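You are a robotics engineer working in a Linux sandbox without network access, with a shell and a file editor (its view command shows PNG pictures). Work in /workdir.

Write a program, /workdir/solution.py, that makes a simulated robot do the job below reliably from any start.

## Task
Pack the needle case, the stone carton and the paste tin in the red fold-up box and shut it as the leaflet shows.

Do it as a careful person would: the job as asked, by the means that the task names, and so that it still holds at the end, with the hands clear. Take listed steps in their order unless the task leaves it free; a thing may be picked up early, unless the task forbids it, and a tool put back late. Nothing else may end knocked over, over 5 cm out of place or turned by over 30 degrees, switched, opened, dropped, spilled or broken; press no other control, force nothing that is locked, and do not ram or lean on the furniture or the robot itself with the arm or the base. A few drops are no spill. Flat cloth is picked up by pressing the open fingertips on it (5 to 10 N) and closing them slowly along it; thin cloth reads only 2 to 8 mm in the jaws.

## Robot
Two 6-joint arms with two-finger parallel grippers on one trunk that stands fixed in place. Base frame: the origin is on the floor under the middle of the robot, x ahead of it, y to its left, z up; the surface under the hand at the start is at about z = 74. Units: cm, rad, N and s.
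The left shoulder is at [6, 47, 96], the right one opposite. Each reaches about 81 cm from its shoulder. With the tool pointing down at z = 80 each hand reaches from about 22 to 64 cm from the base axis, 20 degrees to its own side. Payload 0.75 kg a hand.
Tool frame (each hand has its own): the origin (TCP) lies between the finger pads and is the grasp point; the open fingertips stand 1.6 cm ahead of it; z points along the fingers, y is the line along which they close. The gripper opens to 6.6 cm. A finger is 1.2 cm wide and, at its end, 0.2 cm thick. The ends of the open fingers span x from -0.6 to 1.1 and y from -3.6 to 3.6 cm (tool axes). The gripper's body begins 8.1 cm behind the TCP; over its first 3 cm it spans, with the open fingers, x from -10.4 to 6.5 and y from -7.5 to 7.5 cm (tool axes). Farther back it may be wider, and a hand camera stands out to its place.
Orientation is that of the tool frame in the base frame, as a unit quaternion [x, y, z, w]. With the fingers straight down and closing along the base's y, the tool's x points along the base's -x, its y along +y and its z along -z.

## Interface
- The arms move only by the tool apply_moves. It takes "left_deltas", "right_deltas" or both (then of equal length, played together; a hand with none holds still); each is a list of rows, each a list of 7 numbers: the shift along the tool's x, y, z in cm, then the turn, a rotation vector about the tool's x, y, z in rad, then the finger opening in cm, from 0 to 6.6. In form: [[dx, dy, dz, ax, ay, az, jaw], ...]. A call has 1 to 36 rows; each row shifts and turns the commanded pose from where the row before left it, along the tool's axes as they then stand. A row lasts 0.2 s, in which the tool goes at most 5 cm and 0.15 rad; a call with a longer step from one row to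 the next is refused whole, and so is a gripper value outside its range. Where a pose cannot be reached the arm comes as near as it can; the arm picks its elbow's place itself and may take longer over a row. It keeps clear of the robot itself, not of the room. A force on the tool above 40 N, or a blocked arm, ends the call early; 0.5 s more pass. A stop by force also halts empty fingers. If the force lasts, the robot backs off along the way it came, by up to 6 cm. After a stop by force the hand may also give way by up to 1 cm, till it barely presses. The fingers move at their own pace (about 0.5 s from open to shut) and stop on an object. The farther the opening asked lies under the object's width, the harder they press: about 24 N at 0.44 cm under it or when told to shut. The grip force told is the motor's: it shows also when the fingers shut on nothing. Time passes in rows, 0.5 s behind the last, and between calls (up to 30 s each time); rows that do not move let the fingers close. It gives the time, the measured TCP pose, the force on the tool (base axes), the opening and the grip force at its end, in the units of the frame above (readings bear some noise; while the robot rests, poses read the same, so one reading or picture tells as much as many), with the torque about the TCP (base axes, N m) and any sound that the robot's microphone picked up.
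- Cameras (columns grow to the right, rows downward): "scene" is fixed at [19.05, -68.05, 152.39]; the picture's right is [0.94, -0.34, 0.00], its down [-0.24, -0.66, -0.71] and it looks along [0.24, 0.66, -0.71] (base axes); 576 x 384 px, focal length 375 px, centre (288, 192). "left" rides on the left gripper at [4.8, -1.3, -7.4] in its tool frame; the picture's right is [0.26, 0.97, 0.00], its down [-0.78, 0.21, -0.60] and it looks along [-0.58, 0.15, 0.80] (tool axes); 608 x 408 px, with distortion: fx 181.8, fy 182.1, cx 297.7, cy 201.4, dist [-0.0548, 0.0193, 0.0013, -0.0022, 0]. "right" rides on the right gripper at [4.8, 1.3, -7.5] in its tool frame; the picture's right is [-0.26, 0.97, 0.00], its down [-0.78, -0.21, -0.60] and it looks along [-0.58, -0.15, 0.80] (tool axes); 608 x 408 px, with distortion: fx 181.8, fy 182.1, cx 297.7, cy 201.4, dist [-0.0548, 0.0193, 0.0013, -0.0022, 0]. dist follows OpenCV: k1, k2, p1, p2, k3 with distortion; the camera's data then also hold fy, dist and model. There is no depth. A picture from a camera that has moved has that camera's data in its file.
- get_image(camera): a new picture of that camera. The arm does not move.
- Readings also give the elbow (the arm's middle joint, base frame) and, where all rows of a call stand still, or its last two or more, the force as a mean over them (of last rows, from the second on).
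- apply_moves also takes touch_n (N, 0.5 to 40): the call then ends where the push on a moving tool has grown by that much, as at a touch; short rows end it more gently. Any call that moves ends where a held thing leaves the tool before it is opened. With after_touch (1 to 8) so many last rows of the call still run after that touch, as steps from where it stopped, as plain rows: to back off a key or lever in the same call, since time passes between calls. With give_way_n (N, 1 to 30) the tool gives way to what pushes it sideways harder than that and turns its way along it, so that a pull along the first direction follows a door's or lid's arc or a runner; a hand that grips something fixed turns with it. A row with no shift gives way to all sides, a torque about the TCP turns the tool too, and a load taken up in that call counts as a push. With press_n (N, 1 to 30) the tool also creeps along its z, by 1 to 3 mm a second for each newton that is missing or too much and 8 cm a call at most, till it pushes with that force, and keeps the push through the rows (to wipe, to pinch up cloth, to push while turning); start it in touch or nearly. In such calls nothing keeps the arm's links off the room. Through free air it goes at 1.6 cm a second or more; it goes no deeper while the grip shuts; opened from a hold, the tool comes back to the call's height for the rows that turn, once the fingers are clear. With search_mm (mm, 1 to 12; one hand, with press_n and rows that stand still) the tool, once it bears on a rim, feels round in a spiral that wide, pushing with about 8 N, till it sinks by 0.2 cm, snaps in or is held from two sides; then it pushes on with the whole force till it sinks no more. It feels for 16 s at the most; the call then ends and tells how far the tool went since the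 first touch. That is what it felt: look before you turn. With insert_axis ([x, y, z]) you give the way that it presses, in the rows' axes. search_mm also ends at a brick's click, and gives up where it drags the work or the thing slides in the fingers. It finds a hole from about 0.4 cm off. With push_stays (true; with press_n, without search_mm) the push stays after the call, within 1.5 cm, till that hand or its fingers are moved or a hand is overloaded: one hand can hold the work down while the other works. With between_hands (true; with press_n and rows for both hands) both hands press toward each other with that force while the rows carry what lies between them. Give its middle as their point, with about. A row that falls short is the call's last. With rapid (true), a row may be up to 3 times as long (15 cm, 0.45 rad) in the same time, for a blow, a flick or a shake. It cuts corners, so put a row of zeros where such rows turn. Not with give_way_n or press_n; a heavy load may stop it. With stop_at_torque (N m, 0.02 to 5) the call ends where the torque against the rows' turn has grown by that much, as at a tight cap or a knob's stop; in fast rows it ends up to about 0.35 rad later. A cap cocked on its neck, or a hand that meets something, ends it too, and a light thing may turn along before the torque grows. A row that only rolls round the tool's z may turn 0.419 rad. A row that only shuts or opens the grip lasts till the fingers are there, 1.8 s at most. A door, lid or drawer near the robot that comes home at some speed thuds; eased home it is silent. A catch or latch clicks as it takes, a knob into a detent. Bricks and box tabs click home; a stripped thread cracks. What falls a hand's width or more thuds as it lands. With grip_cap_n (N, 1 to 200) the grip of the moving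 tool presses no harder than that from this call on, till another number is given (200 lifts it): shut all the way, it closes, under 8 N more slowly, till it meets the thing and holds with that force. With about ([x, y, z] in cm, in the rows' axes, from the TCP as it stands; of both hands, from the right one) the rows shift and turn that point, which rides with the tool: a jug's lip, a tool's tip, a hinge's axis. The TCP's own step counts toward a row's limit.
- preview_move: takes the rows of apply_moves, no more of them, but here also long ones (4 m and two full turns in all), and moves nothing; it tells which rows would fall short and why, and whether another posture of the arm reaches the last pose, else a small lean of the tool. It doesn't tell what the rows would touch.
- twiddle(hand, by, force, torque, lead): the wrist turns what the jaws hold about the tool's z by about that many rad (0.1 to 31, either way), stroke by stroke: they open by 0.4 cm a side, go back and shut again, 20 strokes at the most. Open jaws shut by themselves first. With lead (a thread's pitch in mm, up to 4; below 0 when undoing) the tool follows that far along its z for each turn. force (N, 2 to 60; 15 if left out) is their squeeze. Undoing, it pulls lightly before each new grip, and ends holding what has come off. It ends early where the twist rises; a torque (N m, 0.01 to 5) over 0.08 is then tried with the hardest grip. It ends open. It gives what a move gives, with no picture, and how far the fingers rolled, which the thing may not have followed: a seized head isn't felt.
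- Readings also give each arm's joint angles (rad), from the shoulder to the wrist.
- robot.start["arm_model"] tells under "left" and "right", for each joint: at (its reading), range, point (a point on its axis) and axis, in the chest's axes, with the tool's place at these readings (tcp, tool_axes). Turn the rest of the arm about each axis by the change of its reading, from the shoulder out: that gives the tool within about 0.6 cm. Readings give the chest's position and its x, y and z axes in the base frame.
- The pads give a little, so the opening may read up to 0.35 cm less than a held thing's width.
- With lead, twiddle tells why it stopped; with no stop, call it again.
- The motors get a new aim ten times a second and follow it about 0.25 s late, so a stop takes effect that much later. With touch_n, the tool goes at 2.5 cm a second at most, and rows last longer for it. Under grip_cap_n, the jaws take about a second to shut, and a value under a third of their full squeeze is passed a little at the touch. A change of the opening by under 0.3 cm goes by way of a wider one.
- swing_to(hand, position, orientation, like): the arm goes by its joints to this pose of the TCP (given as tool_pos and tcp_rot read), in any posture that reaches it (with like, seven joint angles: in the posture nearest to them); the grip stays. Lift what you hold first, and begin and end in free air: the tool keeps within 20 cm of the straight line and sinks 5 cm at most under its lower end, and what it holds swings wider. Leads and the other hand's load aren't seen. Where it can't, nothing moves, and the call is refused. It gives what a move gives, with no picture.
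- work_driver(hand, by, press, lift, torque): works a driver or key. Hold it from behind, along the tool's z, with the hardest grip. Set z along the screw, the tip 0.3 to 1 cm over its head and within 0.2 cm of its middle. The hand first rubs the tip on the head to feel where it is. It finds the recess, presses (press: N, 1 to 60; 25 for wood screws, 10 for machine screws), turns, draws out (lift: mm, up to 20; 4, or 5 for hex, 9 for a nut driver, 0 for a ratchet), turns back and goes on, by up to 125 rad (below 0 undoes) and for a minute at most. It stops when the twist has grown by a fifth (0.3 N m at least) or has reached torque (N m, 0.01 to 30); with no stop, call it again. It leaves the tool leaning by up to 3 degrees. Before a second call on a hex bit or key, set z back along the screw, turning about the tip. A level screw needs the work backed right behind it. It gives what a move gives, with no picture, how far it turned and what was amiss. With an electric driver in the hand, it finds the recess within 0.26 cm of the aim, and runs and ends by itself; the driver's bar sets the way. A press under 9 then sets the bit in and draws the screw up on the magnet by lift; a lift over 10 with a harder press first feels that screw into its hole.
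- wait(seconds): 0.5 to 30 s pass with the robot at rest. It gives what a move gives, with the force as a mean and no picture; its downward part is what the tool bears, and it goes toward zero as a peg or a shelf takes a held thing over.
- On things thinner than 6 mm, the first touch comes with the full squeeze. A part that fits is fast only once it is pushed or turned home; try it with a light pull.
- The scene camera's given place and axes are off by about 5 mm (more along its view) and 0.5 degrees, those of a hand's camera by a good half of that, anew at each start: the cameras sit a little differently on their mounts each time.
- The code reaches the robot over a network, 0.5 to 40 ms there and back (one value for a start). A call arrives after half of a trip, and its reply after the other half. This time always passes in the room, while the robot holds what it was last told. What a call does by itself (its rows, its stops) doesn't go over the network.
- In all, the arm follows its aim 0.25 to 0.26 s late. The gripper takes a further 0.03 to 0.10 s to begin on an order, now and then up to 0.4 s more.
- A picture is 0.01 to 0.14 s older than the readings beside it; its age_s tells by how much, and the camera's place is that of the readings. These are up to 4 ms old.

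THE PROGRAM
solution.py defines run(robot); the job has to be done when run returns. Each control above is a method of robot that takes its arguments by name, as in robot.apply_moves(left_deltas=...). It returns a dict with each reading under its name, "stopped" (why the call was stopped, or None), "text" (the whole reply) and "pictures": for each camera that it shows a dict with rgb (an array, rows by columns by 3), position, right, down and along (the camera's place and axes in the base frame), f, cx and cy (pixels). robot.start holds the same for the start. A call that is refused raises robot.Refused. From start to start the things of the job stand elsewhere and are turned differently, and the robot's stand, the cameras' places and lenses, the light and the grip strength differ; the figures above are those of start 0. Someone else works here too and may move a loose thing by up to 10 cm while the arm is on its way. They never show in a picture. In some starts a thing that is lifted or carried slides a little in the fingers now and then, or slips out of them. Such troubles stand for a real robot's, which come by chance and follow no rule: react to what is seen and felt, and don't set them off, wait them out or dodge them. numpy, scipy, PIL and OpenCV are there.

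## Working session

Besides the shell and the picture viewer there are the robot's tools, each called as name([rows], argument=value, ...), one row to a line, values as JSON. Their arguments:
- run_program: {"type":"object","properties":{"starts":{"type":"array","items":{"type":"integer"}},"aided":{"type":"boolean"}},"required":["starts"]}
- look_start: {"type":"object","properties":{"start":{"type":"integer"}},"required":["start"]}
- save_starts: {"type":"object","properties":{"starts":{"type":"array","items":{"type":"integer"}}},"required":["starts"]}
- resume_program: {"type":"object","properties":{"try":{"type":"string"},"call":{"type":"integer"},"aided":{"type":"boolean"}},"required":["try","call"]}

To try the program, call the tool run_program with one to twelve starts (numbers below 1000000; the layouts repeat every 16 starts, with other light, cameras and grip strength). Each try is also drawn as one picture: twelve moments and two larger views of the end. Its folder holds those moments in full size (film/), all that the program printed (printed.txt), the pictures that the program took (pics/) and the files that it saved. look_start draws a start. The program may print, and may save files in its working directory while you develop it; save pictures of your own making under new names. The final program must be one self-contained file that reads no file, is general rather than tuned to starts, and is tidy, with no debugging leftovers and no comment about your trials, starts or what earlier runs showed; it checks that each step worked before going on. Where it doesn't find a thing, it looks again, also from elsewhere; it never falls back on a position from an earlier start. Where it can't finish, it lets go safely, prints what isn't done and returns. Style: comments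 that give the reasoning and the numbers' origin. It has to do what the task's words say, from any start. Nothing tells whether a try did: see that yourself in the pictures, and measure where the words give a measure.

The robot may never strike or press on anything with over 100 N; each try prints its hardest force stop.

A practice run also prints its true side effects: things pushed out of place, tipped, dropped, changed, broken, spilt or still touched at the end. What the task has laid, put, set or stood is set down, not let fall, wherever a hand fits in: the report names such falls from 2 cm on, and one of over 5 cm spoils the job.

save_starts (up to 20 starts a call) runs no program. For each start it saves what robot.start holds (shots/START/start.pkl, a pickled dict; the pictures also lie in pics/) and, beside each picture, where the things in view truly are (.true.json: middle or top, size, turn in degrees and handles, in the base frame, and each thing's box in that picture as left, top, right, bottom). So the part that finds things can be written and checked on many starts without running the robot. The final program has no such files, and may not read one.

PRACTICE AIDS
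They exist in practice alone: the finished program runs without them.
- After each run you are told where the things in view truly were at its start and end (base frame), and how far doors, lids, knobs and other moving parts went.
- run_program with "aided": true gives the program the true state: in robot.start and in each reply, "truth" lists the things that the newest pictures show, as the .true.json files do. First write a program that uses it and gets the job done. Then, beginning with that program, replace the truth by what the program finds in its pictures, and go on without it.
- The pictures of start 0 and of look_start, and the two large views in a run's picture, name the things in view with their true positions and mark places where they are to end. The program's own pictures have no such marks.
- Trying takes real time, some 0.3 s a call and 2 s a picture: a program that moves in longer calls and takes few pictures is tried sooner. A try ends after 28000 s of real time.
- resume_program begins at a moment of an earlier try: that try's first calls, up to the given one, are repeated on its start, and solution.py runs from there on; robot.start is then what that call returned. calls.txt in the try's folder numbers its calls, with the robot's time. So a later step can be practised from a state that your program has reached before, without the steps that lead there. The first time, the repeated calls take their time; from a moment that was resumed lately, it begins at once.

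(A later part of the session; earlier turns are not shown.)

```bash
cd /workdir; cat lib/fold.py
```

```text
from calib import *
import dev

NO_PUSH = np.zeros(3)
FLAP_LENGTH = {"side": 4.83, "inner": 4.65, "wing": 4.07, "flap": 3.85}


def raised(T, height):
    return pose(T[:3, :3], T[:3, 3] + UP * height)


def sin(degrees):
    return np.sin(np.radians(degrees))


def cos(degrees):
    return np.cos(np.radians(degrees))


def tan(degrees):
    return np.tan(np.radians(degrees))


def crease_frame(box, name, along, inward=False):
    """Frame on the table under a crease: x out across the flat panel, y along the crease, z up."""
    _, point, axis, _ = PANELS[name]
    out = np.cross(UP, axis) * (-1 if inward else 1)
    origin = point * [1, 1, 0] + along * np.abs(axis)
    return box.frame @ pose(np.column_stack([out, np.cross(UP, out), UP]), origin)


class Stance:
    """A hand at a crease: jaws across it, camera to the shoulder, tilted along it as far as the reach needs."""

    def __init__(self, arm, C, spots, lean=6, tilts=(0, 8, 16, 24, 32, 40)):
        self.arm, self.C = arm, C
        self.outer = 1 if np.cross(C[:3, 0], -UP) @ (arm.kin.shoulder - C[:3, 3]) > 0 else -1
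        self.away = np.sign(C[:3, 1] @ (C[:3, 3] - arm.kin.shoulder))
        self.lean = lean
        for self.tilt in tilts:
            if min(arm.margin(self.at(*spot)) for spot in spots) > 0.1:
                break

    def at(self, x, z, lean=None, jaw=OPEN, finger=1):
        """Pose with the lowest corner of the outer (or inner, -1) finger's pad at (x, z)."""
        lean = self.lean if lean is None else lean
        R = about(vec(0, 1, 0), lean) @ tool_axes(vec(0, self.away * sin(self.tilt), -cos(self.tilt)), vec(self.outer, 0, 0))
        R = self.C[:3, :3] @ R
        point = carry(self.C, (x, 0, z)) + UP * 0.52 * abs(R[2, 0])
        return with_tip(R, point, self.outer * finger, jaw)

    def tip(self, finger=1):
        T = inverse(self.C) @ self.arm.actual
        return carry(T, TIP + vec(0, self.outer * finger * self.arm.width / 2, 0)) - UP * 0.52 * abs(T[2, 0])


def engage(robot, s, x, z):
    """Bring the outer finger down beside an edge at x and shut the jaws till its pad bears on it."""
    arm, asked = s.arm, z + 0.9
    arm.jaw = OPEN
    robot.travel({arm: s.at(x + 0.8, 7)})
    robot.move(arm, s.at(x + 0.8, z + 2), s.at(x + 0.8, asked), speed=5); report(s, "low")
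    for _ in range(5):
        miss = s.tip()[2] - z
        if miss < 0.05:
            break
        asked -= max(0.8 * miss, 0.08)
        robot.move(arm, s.at(x + 0.8, asked), speed=2); report(s, "low")
    jaw = float(np.clip(OPEN - 2 * (s.tip()[0] - x + 0.3), 3.6, 5.6))
    robot.move(arm, *[(arm.goal, j) for j in np.linspace(OPEN, jaw, 4)[1:]]); report(s, "edge")
    return jaw


def holding_pose(arm, box, point, tilt=32):
    """Shut fingers on a flat panel, tilted along the box's length so that the hand keeps to its own side."""
    away = box.way(0, 1, 0) * np.sign(box.way(0, 1, 0) @ (box.at(*point) - arm.kin.shoulder))
    R = tool_axes(-UP + away * tan(tilt), np.cross(UP, away))
    # Tilted, the fingertips bear on their rear corners, which lie lower than their middles.
    return with_tip(R, box.at(*point) + UP * (CARD + 0.52 * sin(tilt)))


def press(robot, arm, T, force=14, against=NO_PUSH):
    robot.move(arm, raised(T, 1), speed=8)
    robot.move(arm, raised(T, 0.15), (raised(T, 0.15), arm.jaw, -UP * force),
               (raised(T, 0.15), arm.jaw, against - UP * force), speed=4)


def lift(robot, arm, height=7):
    robot.move(arm, (arm.goal, arm.jaw, NO_PUSH), raised(arm.goal, 0.7), raised(arm.goal, 1.5), raised(arm.goal, height))


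def hold_down(robot, arm, box, point, force=20, against=NO_PUSH, height=8, **how):
    T = holding_pose(arm, box, point, **how)
    arm.jaw = 0.0
    robot.travel({arm: raised(T, height)})
    press(robot, arm, T, force, against)


def report(stance, label):
    arm = stance.arm
    print("  ", label, stance.tip(), arm.width, stance.C[:3, :3].T @ arm.force)


def heave(robot, arm, C, reach, angle, push=(12, 12, 9), tilts=(16, 24, 32, 40), hold=3):
    """Lift a flat edge by friction and swing it about the line C."""
    out = C[:3, 0]
    s = Stance(arm, C, [(reach + 1, 0), (reach * cos(angle), reach * sin(angle))], tilts=tilts)
    print("tilt", s.tilt)
    jaw = engage(robot, s, reach, 0.1)

    def at(a):
        return s.at(reach * cos(a), reach * sin(a), jaw=jaw)
    robot.move(arm, (at(0), jaw, -4 * out - 6 * UP), (at(0), jaw, -push[0] * out - 3 * UP), speed=3); report(s, "down")
    arc = [(at(a), jaw, -np.interp(a, [0, 20, 45], push) * (out * cos(a) + UP * sin(a))
            + min(1.5, a / 8) * (UP * cos(a) - out * sin(a))) for a in np.linspace(0, angle, 13)]
    robot.move(arm, *arc, speed=6); report(s, "top")
    robot.note(robot.link.wait(seconds=hold))
    dev.snap(robot, "top", "scene")
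    back = [(T, jaw, f * 0.5) for T, _, f in arc[-2:5:-1]]
    a = angle * 0.45
    robot.move(arm, *back, (at(a), jaw, NO_PUSH), (at(a), OPEN), raised(at(a), 3), speed=8)


def sweep(robot, arm, C, length, first, final, push=9, hold=10, tilts=(30, 38), lean=6, strength=5, press=5):
    """Fold a panel that already stands `first` degrees off the table over to `final`."""
    out = C[:3, 0]
    s = Stance(arm, C, [(length + 1, 0), (0, length), (length * cos(final), 2)], lean, tilts)
    print("tilt", s.tilt)

    def corner(a):
        return length * cos(a) + 0.15 * sin(a), length * sin(a) + 0.15 * (1 - cos(a))
    x, z = corner(first)
    depth = min(z - 0.15, 1.2)
    arm.jaw = OPEN
    robot.travel({arm: s.at(x + 0.8, 7)})
    robot.move(arm, s.at(x + 0.8, 1.5))
    robot.move(arm, s.at(x + 0.7, z - depth), s.at(x, z - depth), (s.at(x, z - depth), OPEN, -0.6 * push * out), speed=3); report(s, "edge")
    way = []
    for a in np.linspace(first, final, 22)[1:]:
        d = np.interp(a, [45, 85], [depth, 1.2])
        x, z = corner(a)
        if a < 85:
            x, z = x - d * sin(s.lean), z - d
        else:
            x, z = x - d * cos(a), z - d * sin(a)
        tangent = UP * cos(a) - out * sin(a)
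        force = strength * tangent - np.interp(a, [30, 70], [0.8 * push, 0]) * (out * cos(a) + UP * sin(a))
        force *= np.interp(a, [first, first + 12, 120, 150], [0.7, 1, 1, press / strength])
        jaw = float(np.interp(a, [50, 100], [OPEN, 3.2]))
        way.append((s.at(x, z, jaw=jaw), jaw, force))
    robot.move(arm, *way, speed=5); report(s, "over")
    robot.note(robot.link.wait(seconds=hold))
    dev.snap(robot, "held", arm.name)
    robot.move(arm, *[(T, jaw, NO_PUSH) for T, jaw, _ in way[:9:-2]], (s.at(2.5, length + 2), OPEN), speed=8)


def fold_ear(robot, arm, box, name, final=142, radius=3.3, depth=1.5, hold=6):
    """Straddle an ear from above and twist it in."""
    s, end = (1 if name.endswith("+") else -1), (-1 if name.startswith("front") else 1)
    side = "side" + name[-1]

    def at(angle, tilt, sense, lean_side=None):
        T = box.frame @ panel_poses({side: 90, name: angle})[name]
        edge, inward = carry(T, (13.8 * s, end * (EAR_Y + radius), CARD / 2)), T[:3, 2]
        home = unit((arm.kin.shoulder - edge) * [1, 1, 0])
        home -= inward * max(home @ inward, -np.interp(angle, [40, 80], [0, 0.7]))
        R = tool_axes(-s * T[:3, 0] - home * tan(tilt), sense * inward)
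        return with_tip(R, edge + R[:, 2] * depth)

    def room(tilt, sense):
        poses = [at(a, tilt, sense) for a in np.linspace(0, final, 8)]
        rolls = [arm.kin.solve(T) for T in poses]
        if any(q is None for q in rolls) or np.abs(np.diff(rolls, axis=0)).max() > 1.5:
            return -1
        return min(arm.margin(T) for T in poses + [raised(poses[0], 4)])
    for tilt in (0, 8, 14, 20, 26):
        sense = max((1, -1), key=lambda sense: (min(room(tilt, sense), 0.12), at(70, tilt, sense)[:3, 0] @ box.way(0, end, 0) * -1))
        if room(tilt, sense) > 0.11:
            break
    print("tilt", tilt, sense, room(tilt, sense))
    arm.jaw = 3.0
    first = box.angles[name]
    robot.travel({arm: raised(at(first, tilt, sense), 4)})
    look(robot, box, [arm], {side: 5}); print(box.place, box.angles[side])
    T = at(first, tilt, sense)
    way = [(at(a, tilt, sense), 0.45 if a < 45 else 0.85) for a in np.linspace(first, final, 15)]
    robot.move(arm, T, (T, 0.45), T, *way, speed=7)
    robot.note(robot.link.wait(seconds=hold))
    dev.snap(robot, name, arm.name)
    box.angles[name] = rest = 0.56 * final
    T = at(rest, tilt, sense)
    robot.move(arm, *[at(a, tilt, sense) for a in np.linspace(final, rest, 6)], (T, 2.5), raised(T, 4))


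def squeeze_ear(robot, arm, box, name, shut=2.0, hold=8):
    """With one finger outside the side wall, push the ear on with the other and press it to the wall."""
    s, end = (1 if name.endswith("+") else -1), (-1 if name.startswith("front") else 1)
    side = "side" + name[-1]

    def at(y, jaw, clear=0.15, tilt=16):
        T = box.frame @ panel_poses({side: 90})[side]
        away = box.way(0, -end, 0)
        R = tool_axes(-s * T[:3, 0] + away * tan(tilt), np.cross(UP, away))
        return with_tip(R, carry(T, (11.5 * s, end * (EAR_Y + y), jaw / 2 - clear))), jaw
    arm.jaw = 5.3
    robot.travel({arm: raised(at(5, 5.3, 1.4)[0], 4.5)})
    robot.move(arm, at(5, 5.3, 1.4), at(-3, 5.3, 1.4), *[at(-3, jaw) for jaw in np.linspace(4.0, shut, 4)], speed=7)
    robot.note(robot.link.wait(seconds=hold))
    dev.snap(robot, name, arm.name)
    robot.move(arm, at(-3, 4.0), at(-3, 5.3, 1.4), at(1, 5.3, 1.4), raised(at(1, 5.3, 1.4)[0], 4.5))
    box.angles[name] = 92


class Hem:
    """The free end of a row of panels, as a hand at its edge sees it. A shape gives the row's crease angles."""

    def __init__(self, arm, box, row, length, depth=2.0):
        self.arm, self.row, self.length, self.depth = arm, row, length, depth
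        self.stance = Stance(arm, crease_frame(box, row[0], 0), [(5, 3)], tilts=(0,))
        self.local = inverse(self.stance.C) @ box.frame

    def at(self, shape, jaw=None, back=0.0):
        """The edge on the outer finger's pad. The hand lies no flatter than 45 degrees, or it would meet the table."""
        _, hinge, axis, _ = PANELS[self.row[-1]]
        T = self.local @ panel_poses(dict(zip(self.row, shape)))[self.row[-1]]
        x, _, z = carry(T, hinge * [1, 1, 0] + np.cross(UP, axis) * self.length)
        slope = max(np.interp(z, [2, 10], [45, 25]), sum(shape))
        if jaw is None:
            jaw = CARD + self.depth * tan(slope - sum(shape)) if slope > sum(shape) + 3 else 0.0
        x, z = x - self.depth * cos(slope), max(z - self.depth * sin(slope), 0.2)
        return self.stance.at(x + back, z, 90 - slope, max(jaw, CARD)), jaw

    def way(self, start, end, push=NO_PUSH, n=8):
        return [(*self.at(np.add(start, share * np.subtract(end, start))), share * push) for share in np.linspace(0, 1, n + 1)[1:]]

    def take(self, robot, shape):
        T, self.arm.jaw = self.at(shape, 3.2, 2.8)
        robot.travel({self.arm: raised(T, 6)})
        robot.move(self.arm, raised(T, 1), speed=6)
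        robot.move(self.arm, T, self.at(shape, 3.2), self.at(shape, 2.3), self.at(shape), speed=3)

    def release(self, robot, shape):
        T, _ = self.at(shape)
        robot.move(self.arm, (T, 0.0, NO_PUSH), (T, 3.5), T, T @ pose(position=(0, 0, -4)))


def roll_front(robot, arm, holder, box):
    """Push the front wall up with the outer finger, bring the inner one down on the inner wall and squeeze."""
    near = np.sign(box.way(1, 0, 0) @ vec(-1, 0, 0))
    C = crease_frame(box, "front", -5 * near)
    s = Stance(arm, C, [(5, 1), (0, 3)], tilts=(0,))
    out, first = C[:3, 0], box.angles["front"]

    def wall(a, r):
        return r * cos(a) + 0.15 * sin(a), 0.15 + r * sin(a) - 0.15 * cos(a)
    x, z = wall(first, 4.9)
    arm.jaw = OPEN
    robot.travel({arm: s.at(x + 2.5, z + 7, 25)})
    robot.move(arm, s.at(x + 1.5, 0.8, 30), speed=6)
    way = []
    for a in np.linspace(first, 88, 12):
        lean = np.interp(a, [first, 88], [30, 60])
        x, z = wall(a, 4.9)
        if a + lean < 90:
            x, z = x - 1.2 * sin(lean), z - 1.2 * cos(lean)
        else:
            x, z = wall(a, 3.8)
        way.append((s.at(x, max(z, 0.5), lean), OPEN, 4 * (UP * cos(a) - out * sin(a))))
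    robot.move(arm, *way, speed=5); report(s, "up"); dev.snap(robot, "up", arm.name)
    way = [(s.at(0.25, z, lean, jaw), jaw, -3 * out - down * UP) for lean, jaw, z, down in (
        (56, 5.8, 4, 0), (52, 5.2, 4, 0), (47, 4.7, 4, 0), (42, 4.3, 4, 0), (33, 4.1, 4, 0), (25, 3.9, 3.9, 2), (12, 3.7, 3.6, 8), (3, 3.6, 3.4, 14))]
    robot.move(arm, *way, speed=4); report(s, "over"); dev.snap(robot, "over", arm.name)
    for i in range(20):
        z = s.tip()[2]
        jaw = max(1.0, min(arm.width - 0.8, np.interp(z, [1.8, 2.6, 3.3], [1, 2, 3.0])))
        T = s.at(0.2, max(z - 0.2, 1.6), 0, arm.width)
        robot.move(arm, (T, jaw, -np.interp(z, [1.6, 2.3], [2, 16]) * UP), *[T] * 5, speed=4, go_on=False); report(s, i); dev.snap(robot, str(i), arm.name)
        if arm.width < 1.5:
            break
    T = s.at(0.2, s.tip()[2], 0, 1.05)
    robot.move(arm, (T, 1.1, -2 * UP)); report(s, "home"); dev.snap(robot, "home", arm.name)
    lift(robot, holder, 7)
    R = about(vec(0, 1, 0), -15) @ holding_pose(holder, box, (0, -8, 0), 25)[:3, :3]
    robot.heard = ""
    for inward in (0.35, 0.05, 0.65):
        middle = carry(inverse(box.frame) @ arm.actual, TIP)[1]
        B = pose(R, box.at(6 * near, middle + inward, 4.9) - R @ vec(0.89, 0, 1.6))
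        robot.move(holder, raised(B, 2.5))
        robot.move(holder, raised(B, 0.8), B, (B, 0.0, -16 * UP), B, B, speed=4); dev.snap(robot, "ridge", arm.name)
        print(middle, carry(inverse(box.frame) @ holder.actual, (0.89, 0, 1.6)), holder.force, robot.heard)
        for jaw in (0.0, 1.3, 0.0, 1.5):
            if "click" not in robot.heard:
                robot.move(arm, (T, jaw), *[T] * 5); dev.snap(robot, "jaw %g" % jaw, arm.name); print(arm.width, dev.angles(robot, "front", "top", "inner"))
        if "click" in robot.heard:
            robot.follow({arm: [(T, 1.5)] * 6, holder: [(B, 0.0, -22 * UP)] * 6})
        lift(robot, holder, 2.5)
        if "click" in robot.heard:
            break
    lift(robot, holder, 4)
    robot.move(arm, (T, 3.0 if "click" in robot.heard else OPEN, NO_PUSH), T, T, raised(T, 6))
    if "click" not in robot.heard:
        raise Stuck("the inner wall's tabs did not click")
    box.angles.update(front=90, top=86, inner=94)


def raise_back(robot, arm, box):
    """Take the near wing and swing the lid up about the back wall's crease."""
    near = np.sign(box.way(1, 0, 0) @ vec(-1, 0, 0))
    wing = "wing+" if near > 0 else "wing-"

    def at(back):
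        T = box.frame @ panel_poses({**box.angles, "back": back})[wing]
        along = -near * T[:3, 0] * cos(48) - T[:3, 1] * sin(48)
        return with_tip(tool_axes(along, np.cross(UP, box.way(0, -1, 0))), carry(T, (10.8 * near, 23.5, CARD / 2)))
    T = at(0)
    arm.jaw = 3.0
    robot.travel({arm: raised(T, 6)})
    robot.move(arm, T, (T, 0.0), T, T, speed=6); print("wing", arm.width)
    robot.move(arm, *[at(a) for a in np.linspace(0, 82, 11)], speed=9); dev.snap(robot, "lifted", "scene")
    T = at(36)
    robot.move(arm, *[at(a) for a in (70, 58, 46)], T, (T, 3.0), T, T, T @ pose(position=(0, 0, -7)), speed=9)
    box.angles["back"] = 28


def fold_flap(robot, arm, box):
    h = Hem(arm, box, ("back", "lid", "flap"), 3.85)
    back, lid = box.angles["back"], box.angles["lid"]
    a = (back - 2, lid, max(35 - back - lid, 0))
    T = h.at(a)[0]
    arm.jaw = OPEN
    robot.travel({arm: T @ pose(position=(0, 0, -6))})
    robot.move(arm, T, (T, 0.0), T, T, T); dev.snap(robot, "taken", arm.name); print(arm.width)
    b, c, d = (20, 12, 30), (14, 8, 115), (30, 3, 66)
    robot.move(arm, *h.way(a, b), *h.way(b, c), speed=9); robot.link.wait(seconds=3); dev.snap(robot, "curled", "scene", arm.name)
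    robot.move(arm, *h.way(c, d), speed=9)
    h.release(robot, d)
    box.angles.update(zip(h.row, d))


def shut_lid(robot, front_arm, back_arm, box):
    rear = Stance(back_arm, crease_frame(box, "back", 0), [(0, 4)], tilts=(0,))
    fore = Stance(front_arm, crease_frame(box, "front", 0), [(0, 4)], tilts=(0,))

    def on_lid(back, lid, r, lean, jaw, off=0.3):
        total = back + lid
        x, z = WALL * cos(back) + r * cos(total) + off * sin(total), 0.15 + WALL * sin(back) + r * sin(total) - off * cos(total)
        return rear.at(x, z, lean, jaw, -1), jaw
    front_arm.jaw = back_arm.jaw = 0.0
    back, lid = box.angles["back"], box.angles["lid"]
    T, _ = on_lid(back - 4, lid, 13.3, 68, 0.0, 1.0)
    robot.travel({front_arm: fore.at(2.5, 9, 50, 0), back_arm: T @ pose(position=(0, 0, -8))})
    robot.follow({front_arm: [fore.at(2.5, 3.5, 50, 0), fore.at(0.45, 3, 50, 0)], back_arm: [T @ pose(position=(0, 0, -4)), T]})
    dev.snap(robot, "under", back_arm.name)
    shapes = np.array([(back, lid, 13.3, 68, 0), (50, 10, 13, 68, 0), (62, 28, 11, 66, 1), (72, 38, 7.5, 65, 5.5), (80, 40, 5.8, 65, OPEN)])
    robot.move(back_arm, *[on_lid(*(a + s * (b - a))) for a, b in zip(shapes, shapes[1:]) for s in (0.25, 0.5, 0.75, 1)])
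    dev.snap(robot, "raised", back_arm.name, "scene")
    push = -2.5 * rear.C[:3, 0]
    robot.move(back_arm, (rear.at(0.1, 3.8, 65), OPEN, push), speed=4); dev.snap(robot, "wall", "scene"); report(rear, "wall")
    robot.move(back_arm, *[rear.at(0.1, 3.8, lean) for lean in np.linspace(60, 34, 6)], speed=5); dev.snap(robot, "low", "scene", front_arm.name); report(rear, "low")
    dev.save(robot.link, "low", (robot, box))
    tuck_flap(robot, front_arm, back_arm, box)


def tuck_flap(robot, front_arm, back_arm, box):
    fore = Stance(front_arm, crease_frame(box, "front", 0), [(0, 4)], tilts=(0,))

    def on_lid(gape, lean, jaw, r=14.1):
        return fore.at(r * cos(gape) - 2 * WALL_Y, 5.1 + r * sin(gape), lean, jaw, -1), jaw
    robot.move(front_arm, fore.at(5, 5, 50, 0), (fore.at(5, 14, 35, 0), 6.2), on_lid(44, 15, 6.2), speed=9)
    robot.move(front_arm, on_lid(32, 15, 6.2), on_lid(25, 15, 6.2), on_lid(19, 16, 6.2), speed=5); dev.snap(robot, "at flap", front_arm.name)
    way = np.array([(19, 16, 6.2), (19, 20, 4.7), (19, 31, 3.4), (18, 45, 2.6)])
    robot.move(front_arm, *[on_lid(*(a + s * (b - a))) for a, b in zip(way, way[1:]) for s in (0.25, 0.5, 0.75, 1)], speed=4)
    dev.snap(robot, "pushed", front_arm.name); report(fore, "pushed")
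    robot.move(front_arm, on_lid(14, 45, 2.6), on_lid(10.5, 44, 2.6), speed=3); dev.snap(robot, "entered", front_arm.name); report(fore, "entered")
    rear = Stance(back_arm, crease_frame(box, "back", 0), [(0, 4)], tilts=(0,))
    robot.move(back_arm, rear.at(0.15, 3.8, 24), (rear.at(0.15, 3.7, 14), OPEN, -3 * UP - 1.5 * rear.C[:3, 0]), speed=5); dev.snap(robot, "down", front_arm.name); report(rear, "down")
    robot.move(front_arm, front_arm.goal @ pose(position=(0, 0, -3)), (on_lid(20, 40, 0.0, 13.5)[0], 0.0), speed=6)
    T = on_lid(0, 40, 0.0, 14.0)[0]
    robot.move(front_arm, raised(T, 1.5), T, (T, 0.0, -9 * UP), T, T, speed=4); dev.snap(robot, "shut", front_arm.name, "scene"); report(fore, "shut")
    robot.move(back_arm, (back_arm.goal, OPEN, -5 * rear.C[:3, 0]), back_arm.goal, back_arm.goal); dev.snap(robot, "back", back_arm.name); report(rear, "back")
    robot.move(back_arm, (back_arm.goal, OPEN, NO_PUSH), back_arm.goal @ pose(position=(0, 0, -2)), back_arm.goal @ pose(position=(0, 0, -10)))
    dev.snap(robot, "back off", back_arm.name)
    lift(robot, front_arm, 10)
    box.angles.update(back=90, lid=90, flap=90)


def drag(robot, arm, box, place, point=(0, 0, 0), tilt=25):
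    hold_down(robot, arm, box, point, 14, height=9, tilt=tilt)
    grasp = inverse(box.frame) @ arm.goal
    way = [lying(*(box.place + s * (place - box.place))) @ grasp for s in np.linspace(0.1, 1, 10)]
    pull = 5 * unit(way[-1][:3, 3] - arm.goal[:3, 3])
    robot.move(arm, *[(T, 0.0, pull - 14 * UP) for T in way], speed=5)
    lift(robot, arm, 9)
    box.place = np.array(place, float)
    look(robot, box, [arm])


def form_front(robot, arm, holder, box):
    C = crease_frame(box, "front", 0); out = C[:3, 0]
    h = Hem(arm, box, ("front", "top", "inner"), 4.65)
    a = (0, box.angles["top"], box.angles["inner"])
    h.take(robot, a); report(h.stance, "taken")
    b = (3, 23, 23); c = (50, 18, 18); d = (22, 25, 25); e = (20, 30, 92); f = (26, 15, 55)
    robot.move(arm, *h.way(a, b), *h.way(b, c, 5 * (UP * cos(50) - out * sin(50))), speed=5)
    robot.link.wait(seconds=3); dev.snap(robot, "pulled", arm.name)
    robot.move(arm, *h.way(c, d), speed=5)
    lift(robot, holder, 9); robot.travel({holder: parked(holder)})
    robot.move(arm, *h.way(d, e), speed=7); robot.link.wait(seconds=8); dev.snap(robot, "curled", arm.name)
    robot.move(arm, *h.way(e, f), speed=7)
    h.release(robot, f)
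    box.angles.update(zip(h.row, f))


def nudge_side(robot, arm, box, name, along, final=94):
    C = crease_frame(box, name, along)
    s = Stance(arm, C, [(3, 3.5), (0, 3.5)], 0, (0, 10, 20, 30))
    arm.jaw = 4.5
    robot.travel({arm: s.at(2.2, 8, jaw=4.5)})
    robot.move(arm, s.at(2.2, 3.6, jaw=4.5), s.at(0.15 + 3.6 * cos(final), 3.6, jaw=4.5), speed=6); report(s, "in")
    dev.snap(robot, name, arm.name)
    robot.move(arm, s.at(2.2, 3.6, jaw=4.5), s.at(2.2, 8, jaw=4.5), speed=6)
```

```bash
cd /workdir; cat lib/clear.py lib/dbg.py lib/dev.py; cat solution.py; cat rect.py tops.py mont.py; ls runs | tail -60
```

```text
from fold import *
def spheres(arm,T,jaw):
    S=[(0,y,-10,2.8) for y in (-5.3,-2.7,0,2.7,5.3)]+[(-7.8,0,-10.8,3.0),(4.8,-1.3*arm.side,-8.3,2.0),(0,0,-14,3.5),(0,0,-20,4)]
    for s in (-1,1): S+=[(.4,s*(jaw/2+.4),.9,.7),(0,s*(jaw/2+1.1),-1.5,1.5),(0,s*(jaw/2+1.8),-4.5,2.3)]
    S=np.array(S); P=carry(T,S[:,:3]); q=arm.kin.solve(T)
    if q is not None:
        w=arm.kin.links(q)[2]; P=np.vstack([P,[w[3]+(w[2]-w[3])*k for k in (.2,.4,.6,.8)]]); return P,np.r_[S[:,3],[3.2]*4]
    return P,S[:,3]
def clearance(a,A,ja,b,B,jb):
    (P,r),(Q,s)=spheres(a,A,ja),spheres(b,B,jb)
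    D=np.linalg.norm(P[:,None]-Q[None],axis=2)-r[:,None]-s[None]
    return round(D.min(),1),tuple(int(i) for i in np.unravel_index(D.argmin(),D.shape))
from vis import *
import pickle
np.set_printoptions(precision=2,suppress=True,linewidth=200)
def rd(r,h): return pose(Rotation.from_quat(r[h+'_tcp_rot']).as_matrix(),r[h+'_tool_pos'])
def overlay(p,frames,label='',sc=1):
    im=cv2.resize(p.rgb[:,:,::-1],None,fx=sc,fy=sc,interpolation=cv2.INTER_CUBIC)
    idx,uv,n,alone,sh=visible_rim(p,frames)
    if len(idx):
        off,clear=find_edges(p,uv,n,alone,3)
        for q,a,o,c in zip(uv,alone,off,clear):
            col=((0,255,0) if a else (255,255,0)) if c>0 and abs(o)<1.2 else (255,0,255)
            cv2.circle(im,tuple(np.round(((q+.5)*sc-.5)*8).astype(int)),8,col,-1,cv2.LINE_AA,3)
    cv2.putText(im,label,(5,im.shape[0]-8),0,.55,(0,255,255),2)
    return im
def sheet(ims,cols,out='/workdir/v/a.png',sc=1):
    H=max(i.shape[0] for i in ims);W=max(i.shape[1] for i in ims)
    ims=[np.pad(i,((0,H-i.shape[0]),(0,W-i.shape[1]),(0,0))) for i in ims]
    while len(ims)%cols: ims.append(np.zeros_like(ims[0]))
    im=np.vstack([np.hstack(ims[i:i+cols]) for i in range(0,len(ims),cols)])
    cv2.imwrite(out,im if sc==1 else cv2.resize(im,None,fx=sc,fy=sc,interpolation=cv2.INTER_AREA))
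"""Development harness: counts calls, logs, checkpoints, truth."""
import pickle, os, glob, time, copy
from dbg import *
SHORT={'right side':'side+','left side':'side-','right back ear':'back ear+','left back ear':'back ear-','right front ear':'front ear+','left front ear':'front ear-','back wall':'back','front wall':'front','wall top':'top','inner wall':'inner','lid':'lid','lid flap':'flap','right lid wing':'wing+','left lid wing':'wing-'}
class Link:
    def __init__(s,r,n=0):
        s.r=r; s.start=r.start; s.Refused=r.Refused; s.n=n; s.log=[]; s.angles={}; s.box=None; s.things={}; s.robot=None; s.t=r.start.get('t',0); s.pics=[]; s.take(r.start)
    def take(s,rep):
        s.fresh=set()
        for t in rep.get('truth',[]) or []:
            n=t['name']
            if n=='red fold-up box': s.box=t
            elif n[16:] in SHORT: s.angles[SHORT[n[16:]]]=t['now']; s.fresh.add(SHORT[n[16:]])
            else: s.things[n]=t
    def __getattr__(s,name):
        if name.startswith('__') or name=='r': raise AttributeError(name)
        f=getattr(s.r,name)
        def call(**kw):
            s.n+=1
            rep=f(**kw); s.take(rep); s.t=rep.get('t',s.t); s.last=rep
            if name=='get_image': s.pics.append((s.n,kw['camera'],rep['pictures'][kw['camera']]))
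            if s.robot is not None and 't' in rep:
                s.log.append(dict(n=s.n,name=name,kw=kw,text=rep['text'],stopped=rep['stopped'],arms={a.name:dict(aim=a.aim.copy(),goal=a.goal.copy(),heading=a.heading.copy(),bias=a.bias.copy(),offsets=a.offsets.copy(),q=np.delete(rep[a.name+'_joint angles'],2),F=rep.get(a.name+'_mean force',rep[a.name+'_wrist_force'])) for a in s.robot.arms}))
                extra=[l for l in rep['text'].split('\n') if not l.startswith(('left_','right_','t:','chest','left joints','right joints','stops so far'))]
                if extra: print('   [%d t=%.1f]'%(s.n,s.t),extra)
            return rep
        return call
    def truth(s,label=''):
        if s.box is None: return
        old=getattr(s,'shown',{}) if 'shown' in s.__dict__ else {}; s.shown=dict(s.angles)
        print('  TRUE',label,'#%d t=%.0f'%(s.n,s.t),s.box['centre'],s.box['yaw'],'tilt',s.box['tilt'],{k:(v if k in s.fresh else '(%g)'%v) for k,v in sorted(s.angles.items()) if abs(v-old.get(k,0))>=.8})
def save(link,name,state):
    rb=link.robot; rb.link=None
    pickle.dump((link.n,link.t,state,link.angles),open(f'ck_{name}.pkl','wb')); rb.link=link
    print('CHECKPOINT',name,'call',link.n,'t',link.t)
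def load(r,path):
    n,t,state,angles=pickle.load(open('/workdir/runs/'+path,'rb'))
    link=Link(r,n); link.angles={**angles,**link.angles}
    return link,state
def dump(link):
    pickle.dump(link.log,open('log.pkl','wb'))
def tip(arm,B,finger=0):
    from arm import TIP
    return carry(inverse(B)@arm.actual,TIP+vec(0,finger*arm.width/2,0))
def snap(robot,label,*cams):
    link=robot.link; fresh=set()
    for c in cams:
        p=link.get_image(camera=c)['pictures'][c]; fresh|=link.fresh
        im=p['rgb'][:,:,::-1].copy()
        if c!='scene': im=im[::-1,::-1].copy()
        cv2.putText(im,label,(5,20),0,.6,(0,255,0),2); SNAPS.append(im)
    link.fresh=fresh; link.truth(label)
SNAPS=[]
def finish(link,cols=4,sc=.75):
    if SNAPS: sheet(SNAPS,cols,'/workdir/v/a.png',sc)
    dump(link)

def runner(path,cols=4,sc=.55):
    def deco(f):
        def run(r):
            link,(robot,box)=load(r,path); robot.link=link; link.robot=robot
            try: f(link,robot,box,*robot.arms)
            finally: finish(link,cols,sc)
        return run
    return deco
def angles(robot,*names): return [robot.link.angles.get(n) for n in names]
import sys; sys.path.insert(0,'/workdir/lib')
from fold import *
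@dev.runner('048_start9/ck_low.pkl',4,.5)
def run(link,robot,box,L,R):
    tuck_flap(robot,L,R,box)
    dev.snap(robot,'end','left','right')
    link.wait(seconds=20)
    dev.snap(robot,'later','left','right')
import pickle, json, cv2, numpy as np
def project(p,P):
    d=P-np.array(p['position']); 
    x=d@np.array(p['right']);y=d@np.array(p['down']);z=d@np.array(p['along'])
    z=np.where(z>1e-3,z,1e-3)
    x=x/z;y=y/z
    if 'dist' in p:
        k1,k2,p1,p2,k3=p['dist']; r2=np.minimum(x*x+y*y,6); g=1+k1*r2+k2*r2*r2
        x,y=x*g+2*p1*x*y+p2*(r2+2*x*x), y*g+p1*(r2+2*y*y)+2*p2*x*y
    return np.stack([p['f']*x+p['cx'],p.get('fy',p['f'])*y+p['cy']],-1)
def truth(i):
    t={}
    for c in ['scene','left','right']:
        for x in json.load(open(f'shots/{i}/pics/000_{c}.true.json'))['things']: t[x['name']]=x
    return t
def load(i): return pickle.load(open(f'shots/{i}/start.pkl','rb'))
from rect import *
ims=[]
for i in range(16):
    s=load(i); p=s['pictures']['scene']
    k=3.4
    x,y=np.meshgrid(np.arange(90,0,-1/k),np.arange(65,-65,-1/k),indexing='ij')
    uv=project(p,np.stack([x,y,np.full_like(x,74)],-1)).astype(np.float32)
    im=cv2.remap(np.ascontiguousarray(p['rgb'][:,:,::-1]),uv[...,0],uv[...,1],cv2.INTER_LINEAR)
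    for X in range(10,90,10): cv2.line(im,(0,int((90-X)*k)),(im.shape[1],int((90-X)*k)),(90,160,90) if X!=50 else (255,0,0),1)
    for Y in range(-60,70,20): cv2.line(im,(int((65-Y)*k),0),(int((65-Y)*k),im.shape[0]),(90,160,90) if Y else (255,0,0),1)
    cv2.putText(im,str(i),(5,20),0,.7,(0,255,255),2)
    ims.append(im)
cv2.imwrite('v/a.png',np.vstack([np.hstack(ims[j:j+4]) for j in range(0,16,4)]))
import sys, cv2, numpy as np
# usage: mont.py out cols scale files...
out,cols,sc=sys.argv[1],int(sys.argv[2]),float(sys.argv[3])
ims=[]
for f in sys.argv[4:]:
    im=cv2.imread(f)
    if '_left' in f or '_right' in f: im=im[::-1,::-1].copy()
    im=cv2.resize(im,None,fx=sc,fy=sc,interpolation=cv2.INTER_CUBIC if sc>1 else cv2.INTER_AREA)
    cv2.putText(im,f.split('/')[-1][:-4],(5,18),0,0.6,(0,255,0),2); ims.append(im)
H=max(i.shape[0] for i in ims);W=max(i.shape[1] for i in ims)
ims=[np.pad(i,((0,H-i.shape[0]),(0,W-i.shape[1]),(0,0))) for i in ims]
while len(ims)%cols: ims.append(np.zeros_like(ims[0]))
cv2.imwrite(out,np.vstack([np.hstack(ims[i:i+cols]) for i in range(0,len(ims),cols)]))
002_start0
003_start15
004_start15
005_start15
006_start9
007_start9
008_start9
009_start9
010_start9
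011_start9
012_start15
013_start9
014_start9
015_start9
016_start9
017_start9
018_start9
019_start9
020_start9
021_start9
022_start9
023_start9
024_start9
025_start9
026_start9
027_start9
028_start9
029_start9
030_start9
031_start9
032_start9
033_start9
034_start9
035_start9
036_start9
037_start9
038_start9
039_start9
040_start9
041_start9
042_start9
043_start9
044_start9
045_start9
046_start9
047_start9
048_start9
049_start9
050_start9
051_start14
```

```bash
cd /workdir; python3 tops.py; ls runs/051_start14/pics runs/050_start9; cat shots/0/pics/000_scene.true.json | head -120
```

```text
runs/050_start9:
calls.txt
film
film.png
log.pkl
pics
printed.txt
solution.py

runs/051_start14/pics:
000_left.json
000_left.png
000_right.json
000_right.png
000_scene.json
000_scene.png
{"time_s": 0.0, "things": [{"name": "needle case", "centre": [61.8, 35.8, 74.9], "size": [12.5, 3.4, 1.9], "yaw": -69.0, "tilt": 0, "foot_top_z": [74.0, 75.9], "box": [286, 110, 317, 133]}, {"name": "red fold-up box inside", "top": [47.6, -3.3, 74.3], "size": [15.6, 13.6], "yaw": -172.0}, {"name": "stone carton", "centre": [32.8, -36.1, 75.0], "size": [8.5, 3.0, 2.0], "yaw": 52.0, "tilt": 0, "foot_top_z": [74.0, 76.0], "box": [286, 311, 311, 356]}, {"name": "paste tin", "centre": [38.5, 33.5, 75.0], "size": [5.4, 5.4, 2.0], "yaw": -27.0, "tilt": 0, "foot_top_z": [74.0, 76.0], "box": [231, 132, 246, 146]}, {"name": "red fold-up box", "centre": [47.5, -3.1, 74.1], "size": [18.3, 17.3, 0.3], "yaw": -172.0, "tilt": 0, "foot_top_z": [74.0, 74.3], "box": [262, 179, 350, 243]}, {"name": "red fold-up box right side", "centre": [36.1, -4.7, 74.1], "moves": "turns", "axis": [-0.14, 0.99, 0.0], "pivot": [38.5, -4.4, 74.1], "now": 0.0, "shut_open": [90.0, 0.0], "box": [247, 201, 290, 250]}, {"name": "red fold-up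 box right back ear", "centre": [37.6, -15.6, 74.1], "handles": [[38.3, -17.6, 74.1]], "moves": "turns", "axis": [-0.99, -0.14, 0.0], "pivot": [37.2, -13.0, 74.1], "now": 0.0, "shut_open": [90.0, 0.0], "box": [275, 243, 300, 264]}, {"name": "red fold-up box back wall", "centre": [49.1, -14.1, 74.1], "moves": "turns", "axis": [-0.99, -0.14, 0.0], "pivot": [48.7, -11.7, 74.1], "now": -0.0, "shut_open": [90.0, 0.0], "box": [291, 218, 361, 257]}, {"name": "red fold-up box right lid wing", "centre": [40.1, -26.3, 74.1], "handles": [[38.9, -27.6, 74.1]], "moves": "turns", "axis": [-0.14, 0.99, 0.0], "pivot": [41.9, -25.8, 74.1], "now": 0.0, "shut_open": [90.0, 0.0], "box": [298, 258, 336, 310]}, {"name": "red fold-up box right front ear", "centre": [34.5, 6.4, 74.1], "handles": [[34.7, 8.7, 74.1]], "moves": "turns", "axis": [0.99, 0.14, 0.0], "pivot": [34.9, 3.5, 74.1], "now": -0.0, "shut_open": [90.0, 0.0], "box": [242, 188, 261, 206]}, {"name": "red fold-up box inner wall", "centre": [45.3, 13.2, 74.1], "handles": [[45.0, 14.8, 74.1]], "moves": "turns", "axis": [0.99, 0.14, 0.0], "pivot": [45.6, 10.9, 74.1], "now": 0.0, "shut_open": [90.0, 0.0], "box": [250, 161, 307, 188]}, {"name": "red fold-up box wall top", "centre": [45.6, 10.5, 74.1], "moves": "turns", "axis": [0.99, 0.14, 0.0], "pivot": [45.7, 10.2, 74.1], "now": -0.0, "shut_open": [90.0, 0.0], "box": [255, 169, 307, 189]}, {"name": "red fold-up box lid", "centre": [50.5, -24.6, 74.1], "moves": "turns", "axis": [-0.99, -0.14, 0.0], "pivot": [49.4, -16.5, 74.1], "now": 0.0, "shut_open": [90.0, 0.0], "box": [302, 230, 400, 310]}, {"name": "red fold-up box front wall", "centre": [46.0, 7.8, 74.1], "moves": "turns", "axis": [0.99, 0.14, 0.0], "pivot": [46.3, 5.4, 74.1], "now": -0.0, "shut_open": [90.0, 0.0], "box": [255,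 170, 317, 200]}, {"name": "red fold-up box left back ear", "centre": [60.5, -12.5, 74.1], "handles": [[59.8, -14.6, 74.1]], "moves": "turns", "axis": [-0.99, -0.14, 0.0], "pivot": [60.2, -9.8, 74.1], "now": 0.0, "shut_open": [90.0, 0.0], "box": [350, 211, 372, 230]}, {"name": "red fold-up box left side", "centre": [59.0, -1.5, 74.1], "moves": "turns", "axis": [0.14, -0.99, 0.0], "pivot": [56.6, -1.9, 74.1], "now": 0.0, "shut_open": [90.0, 0.0], "box": [318, 175, 364, 217]}]}
```

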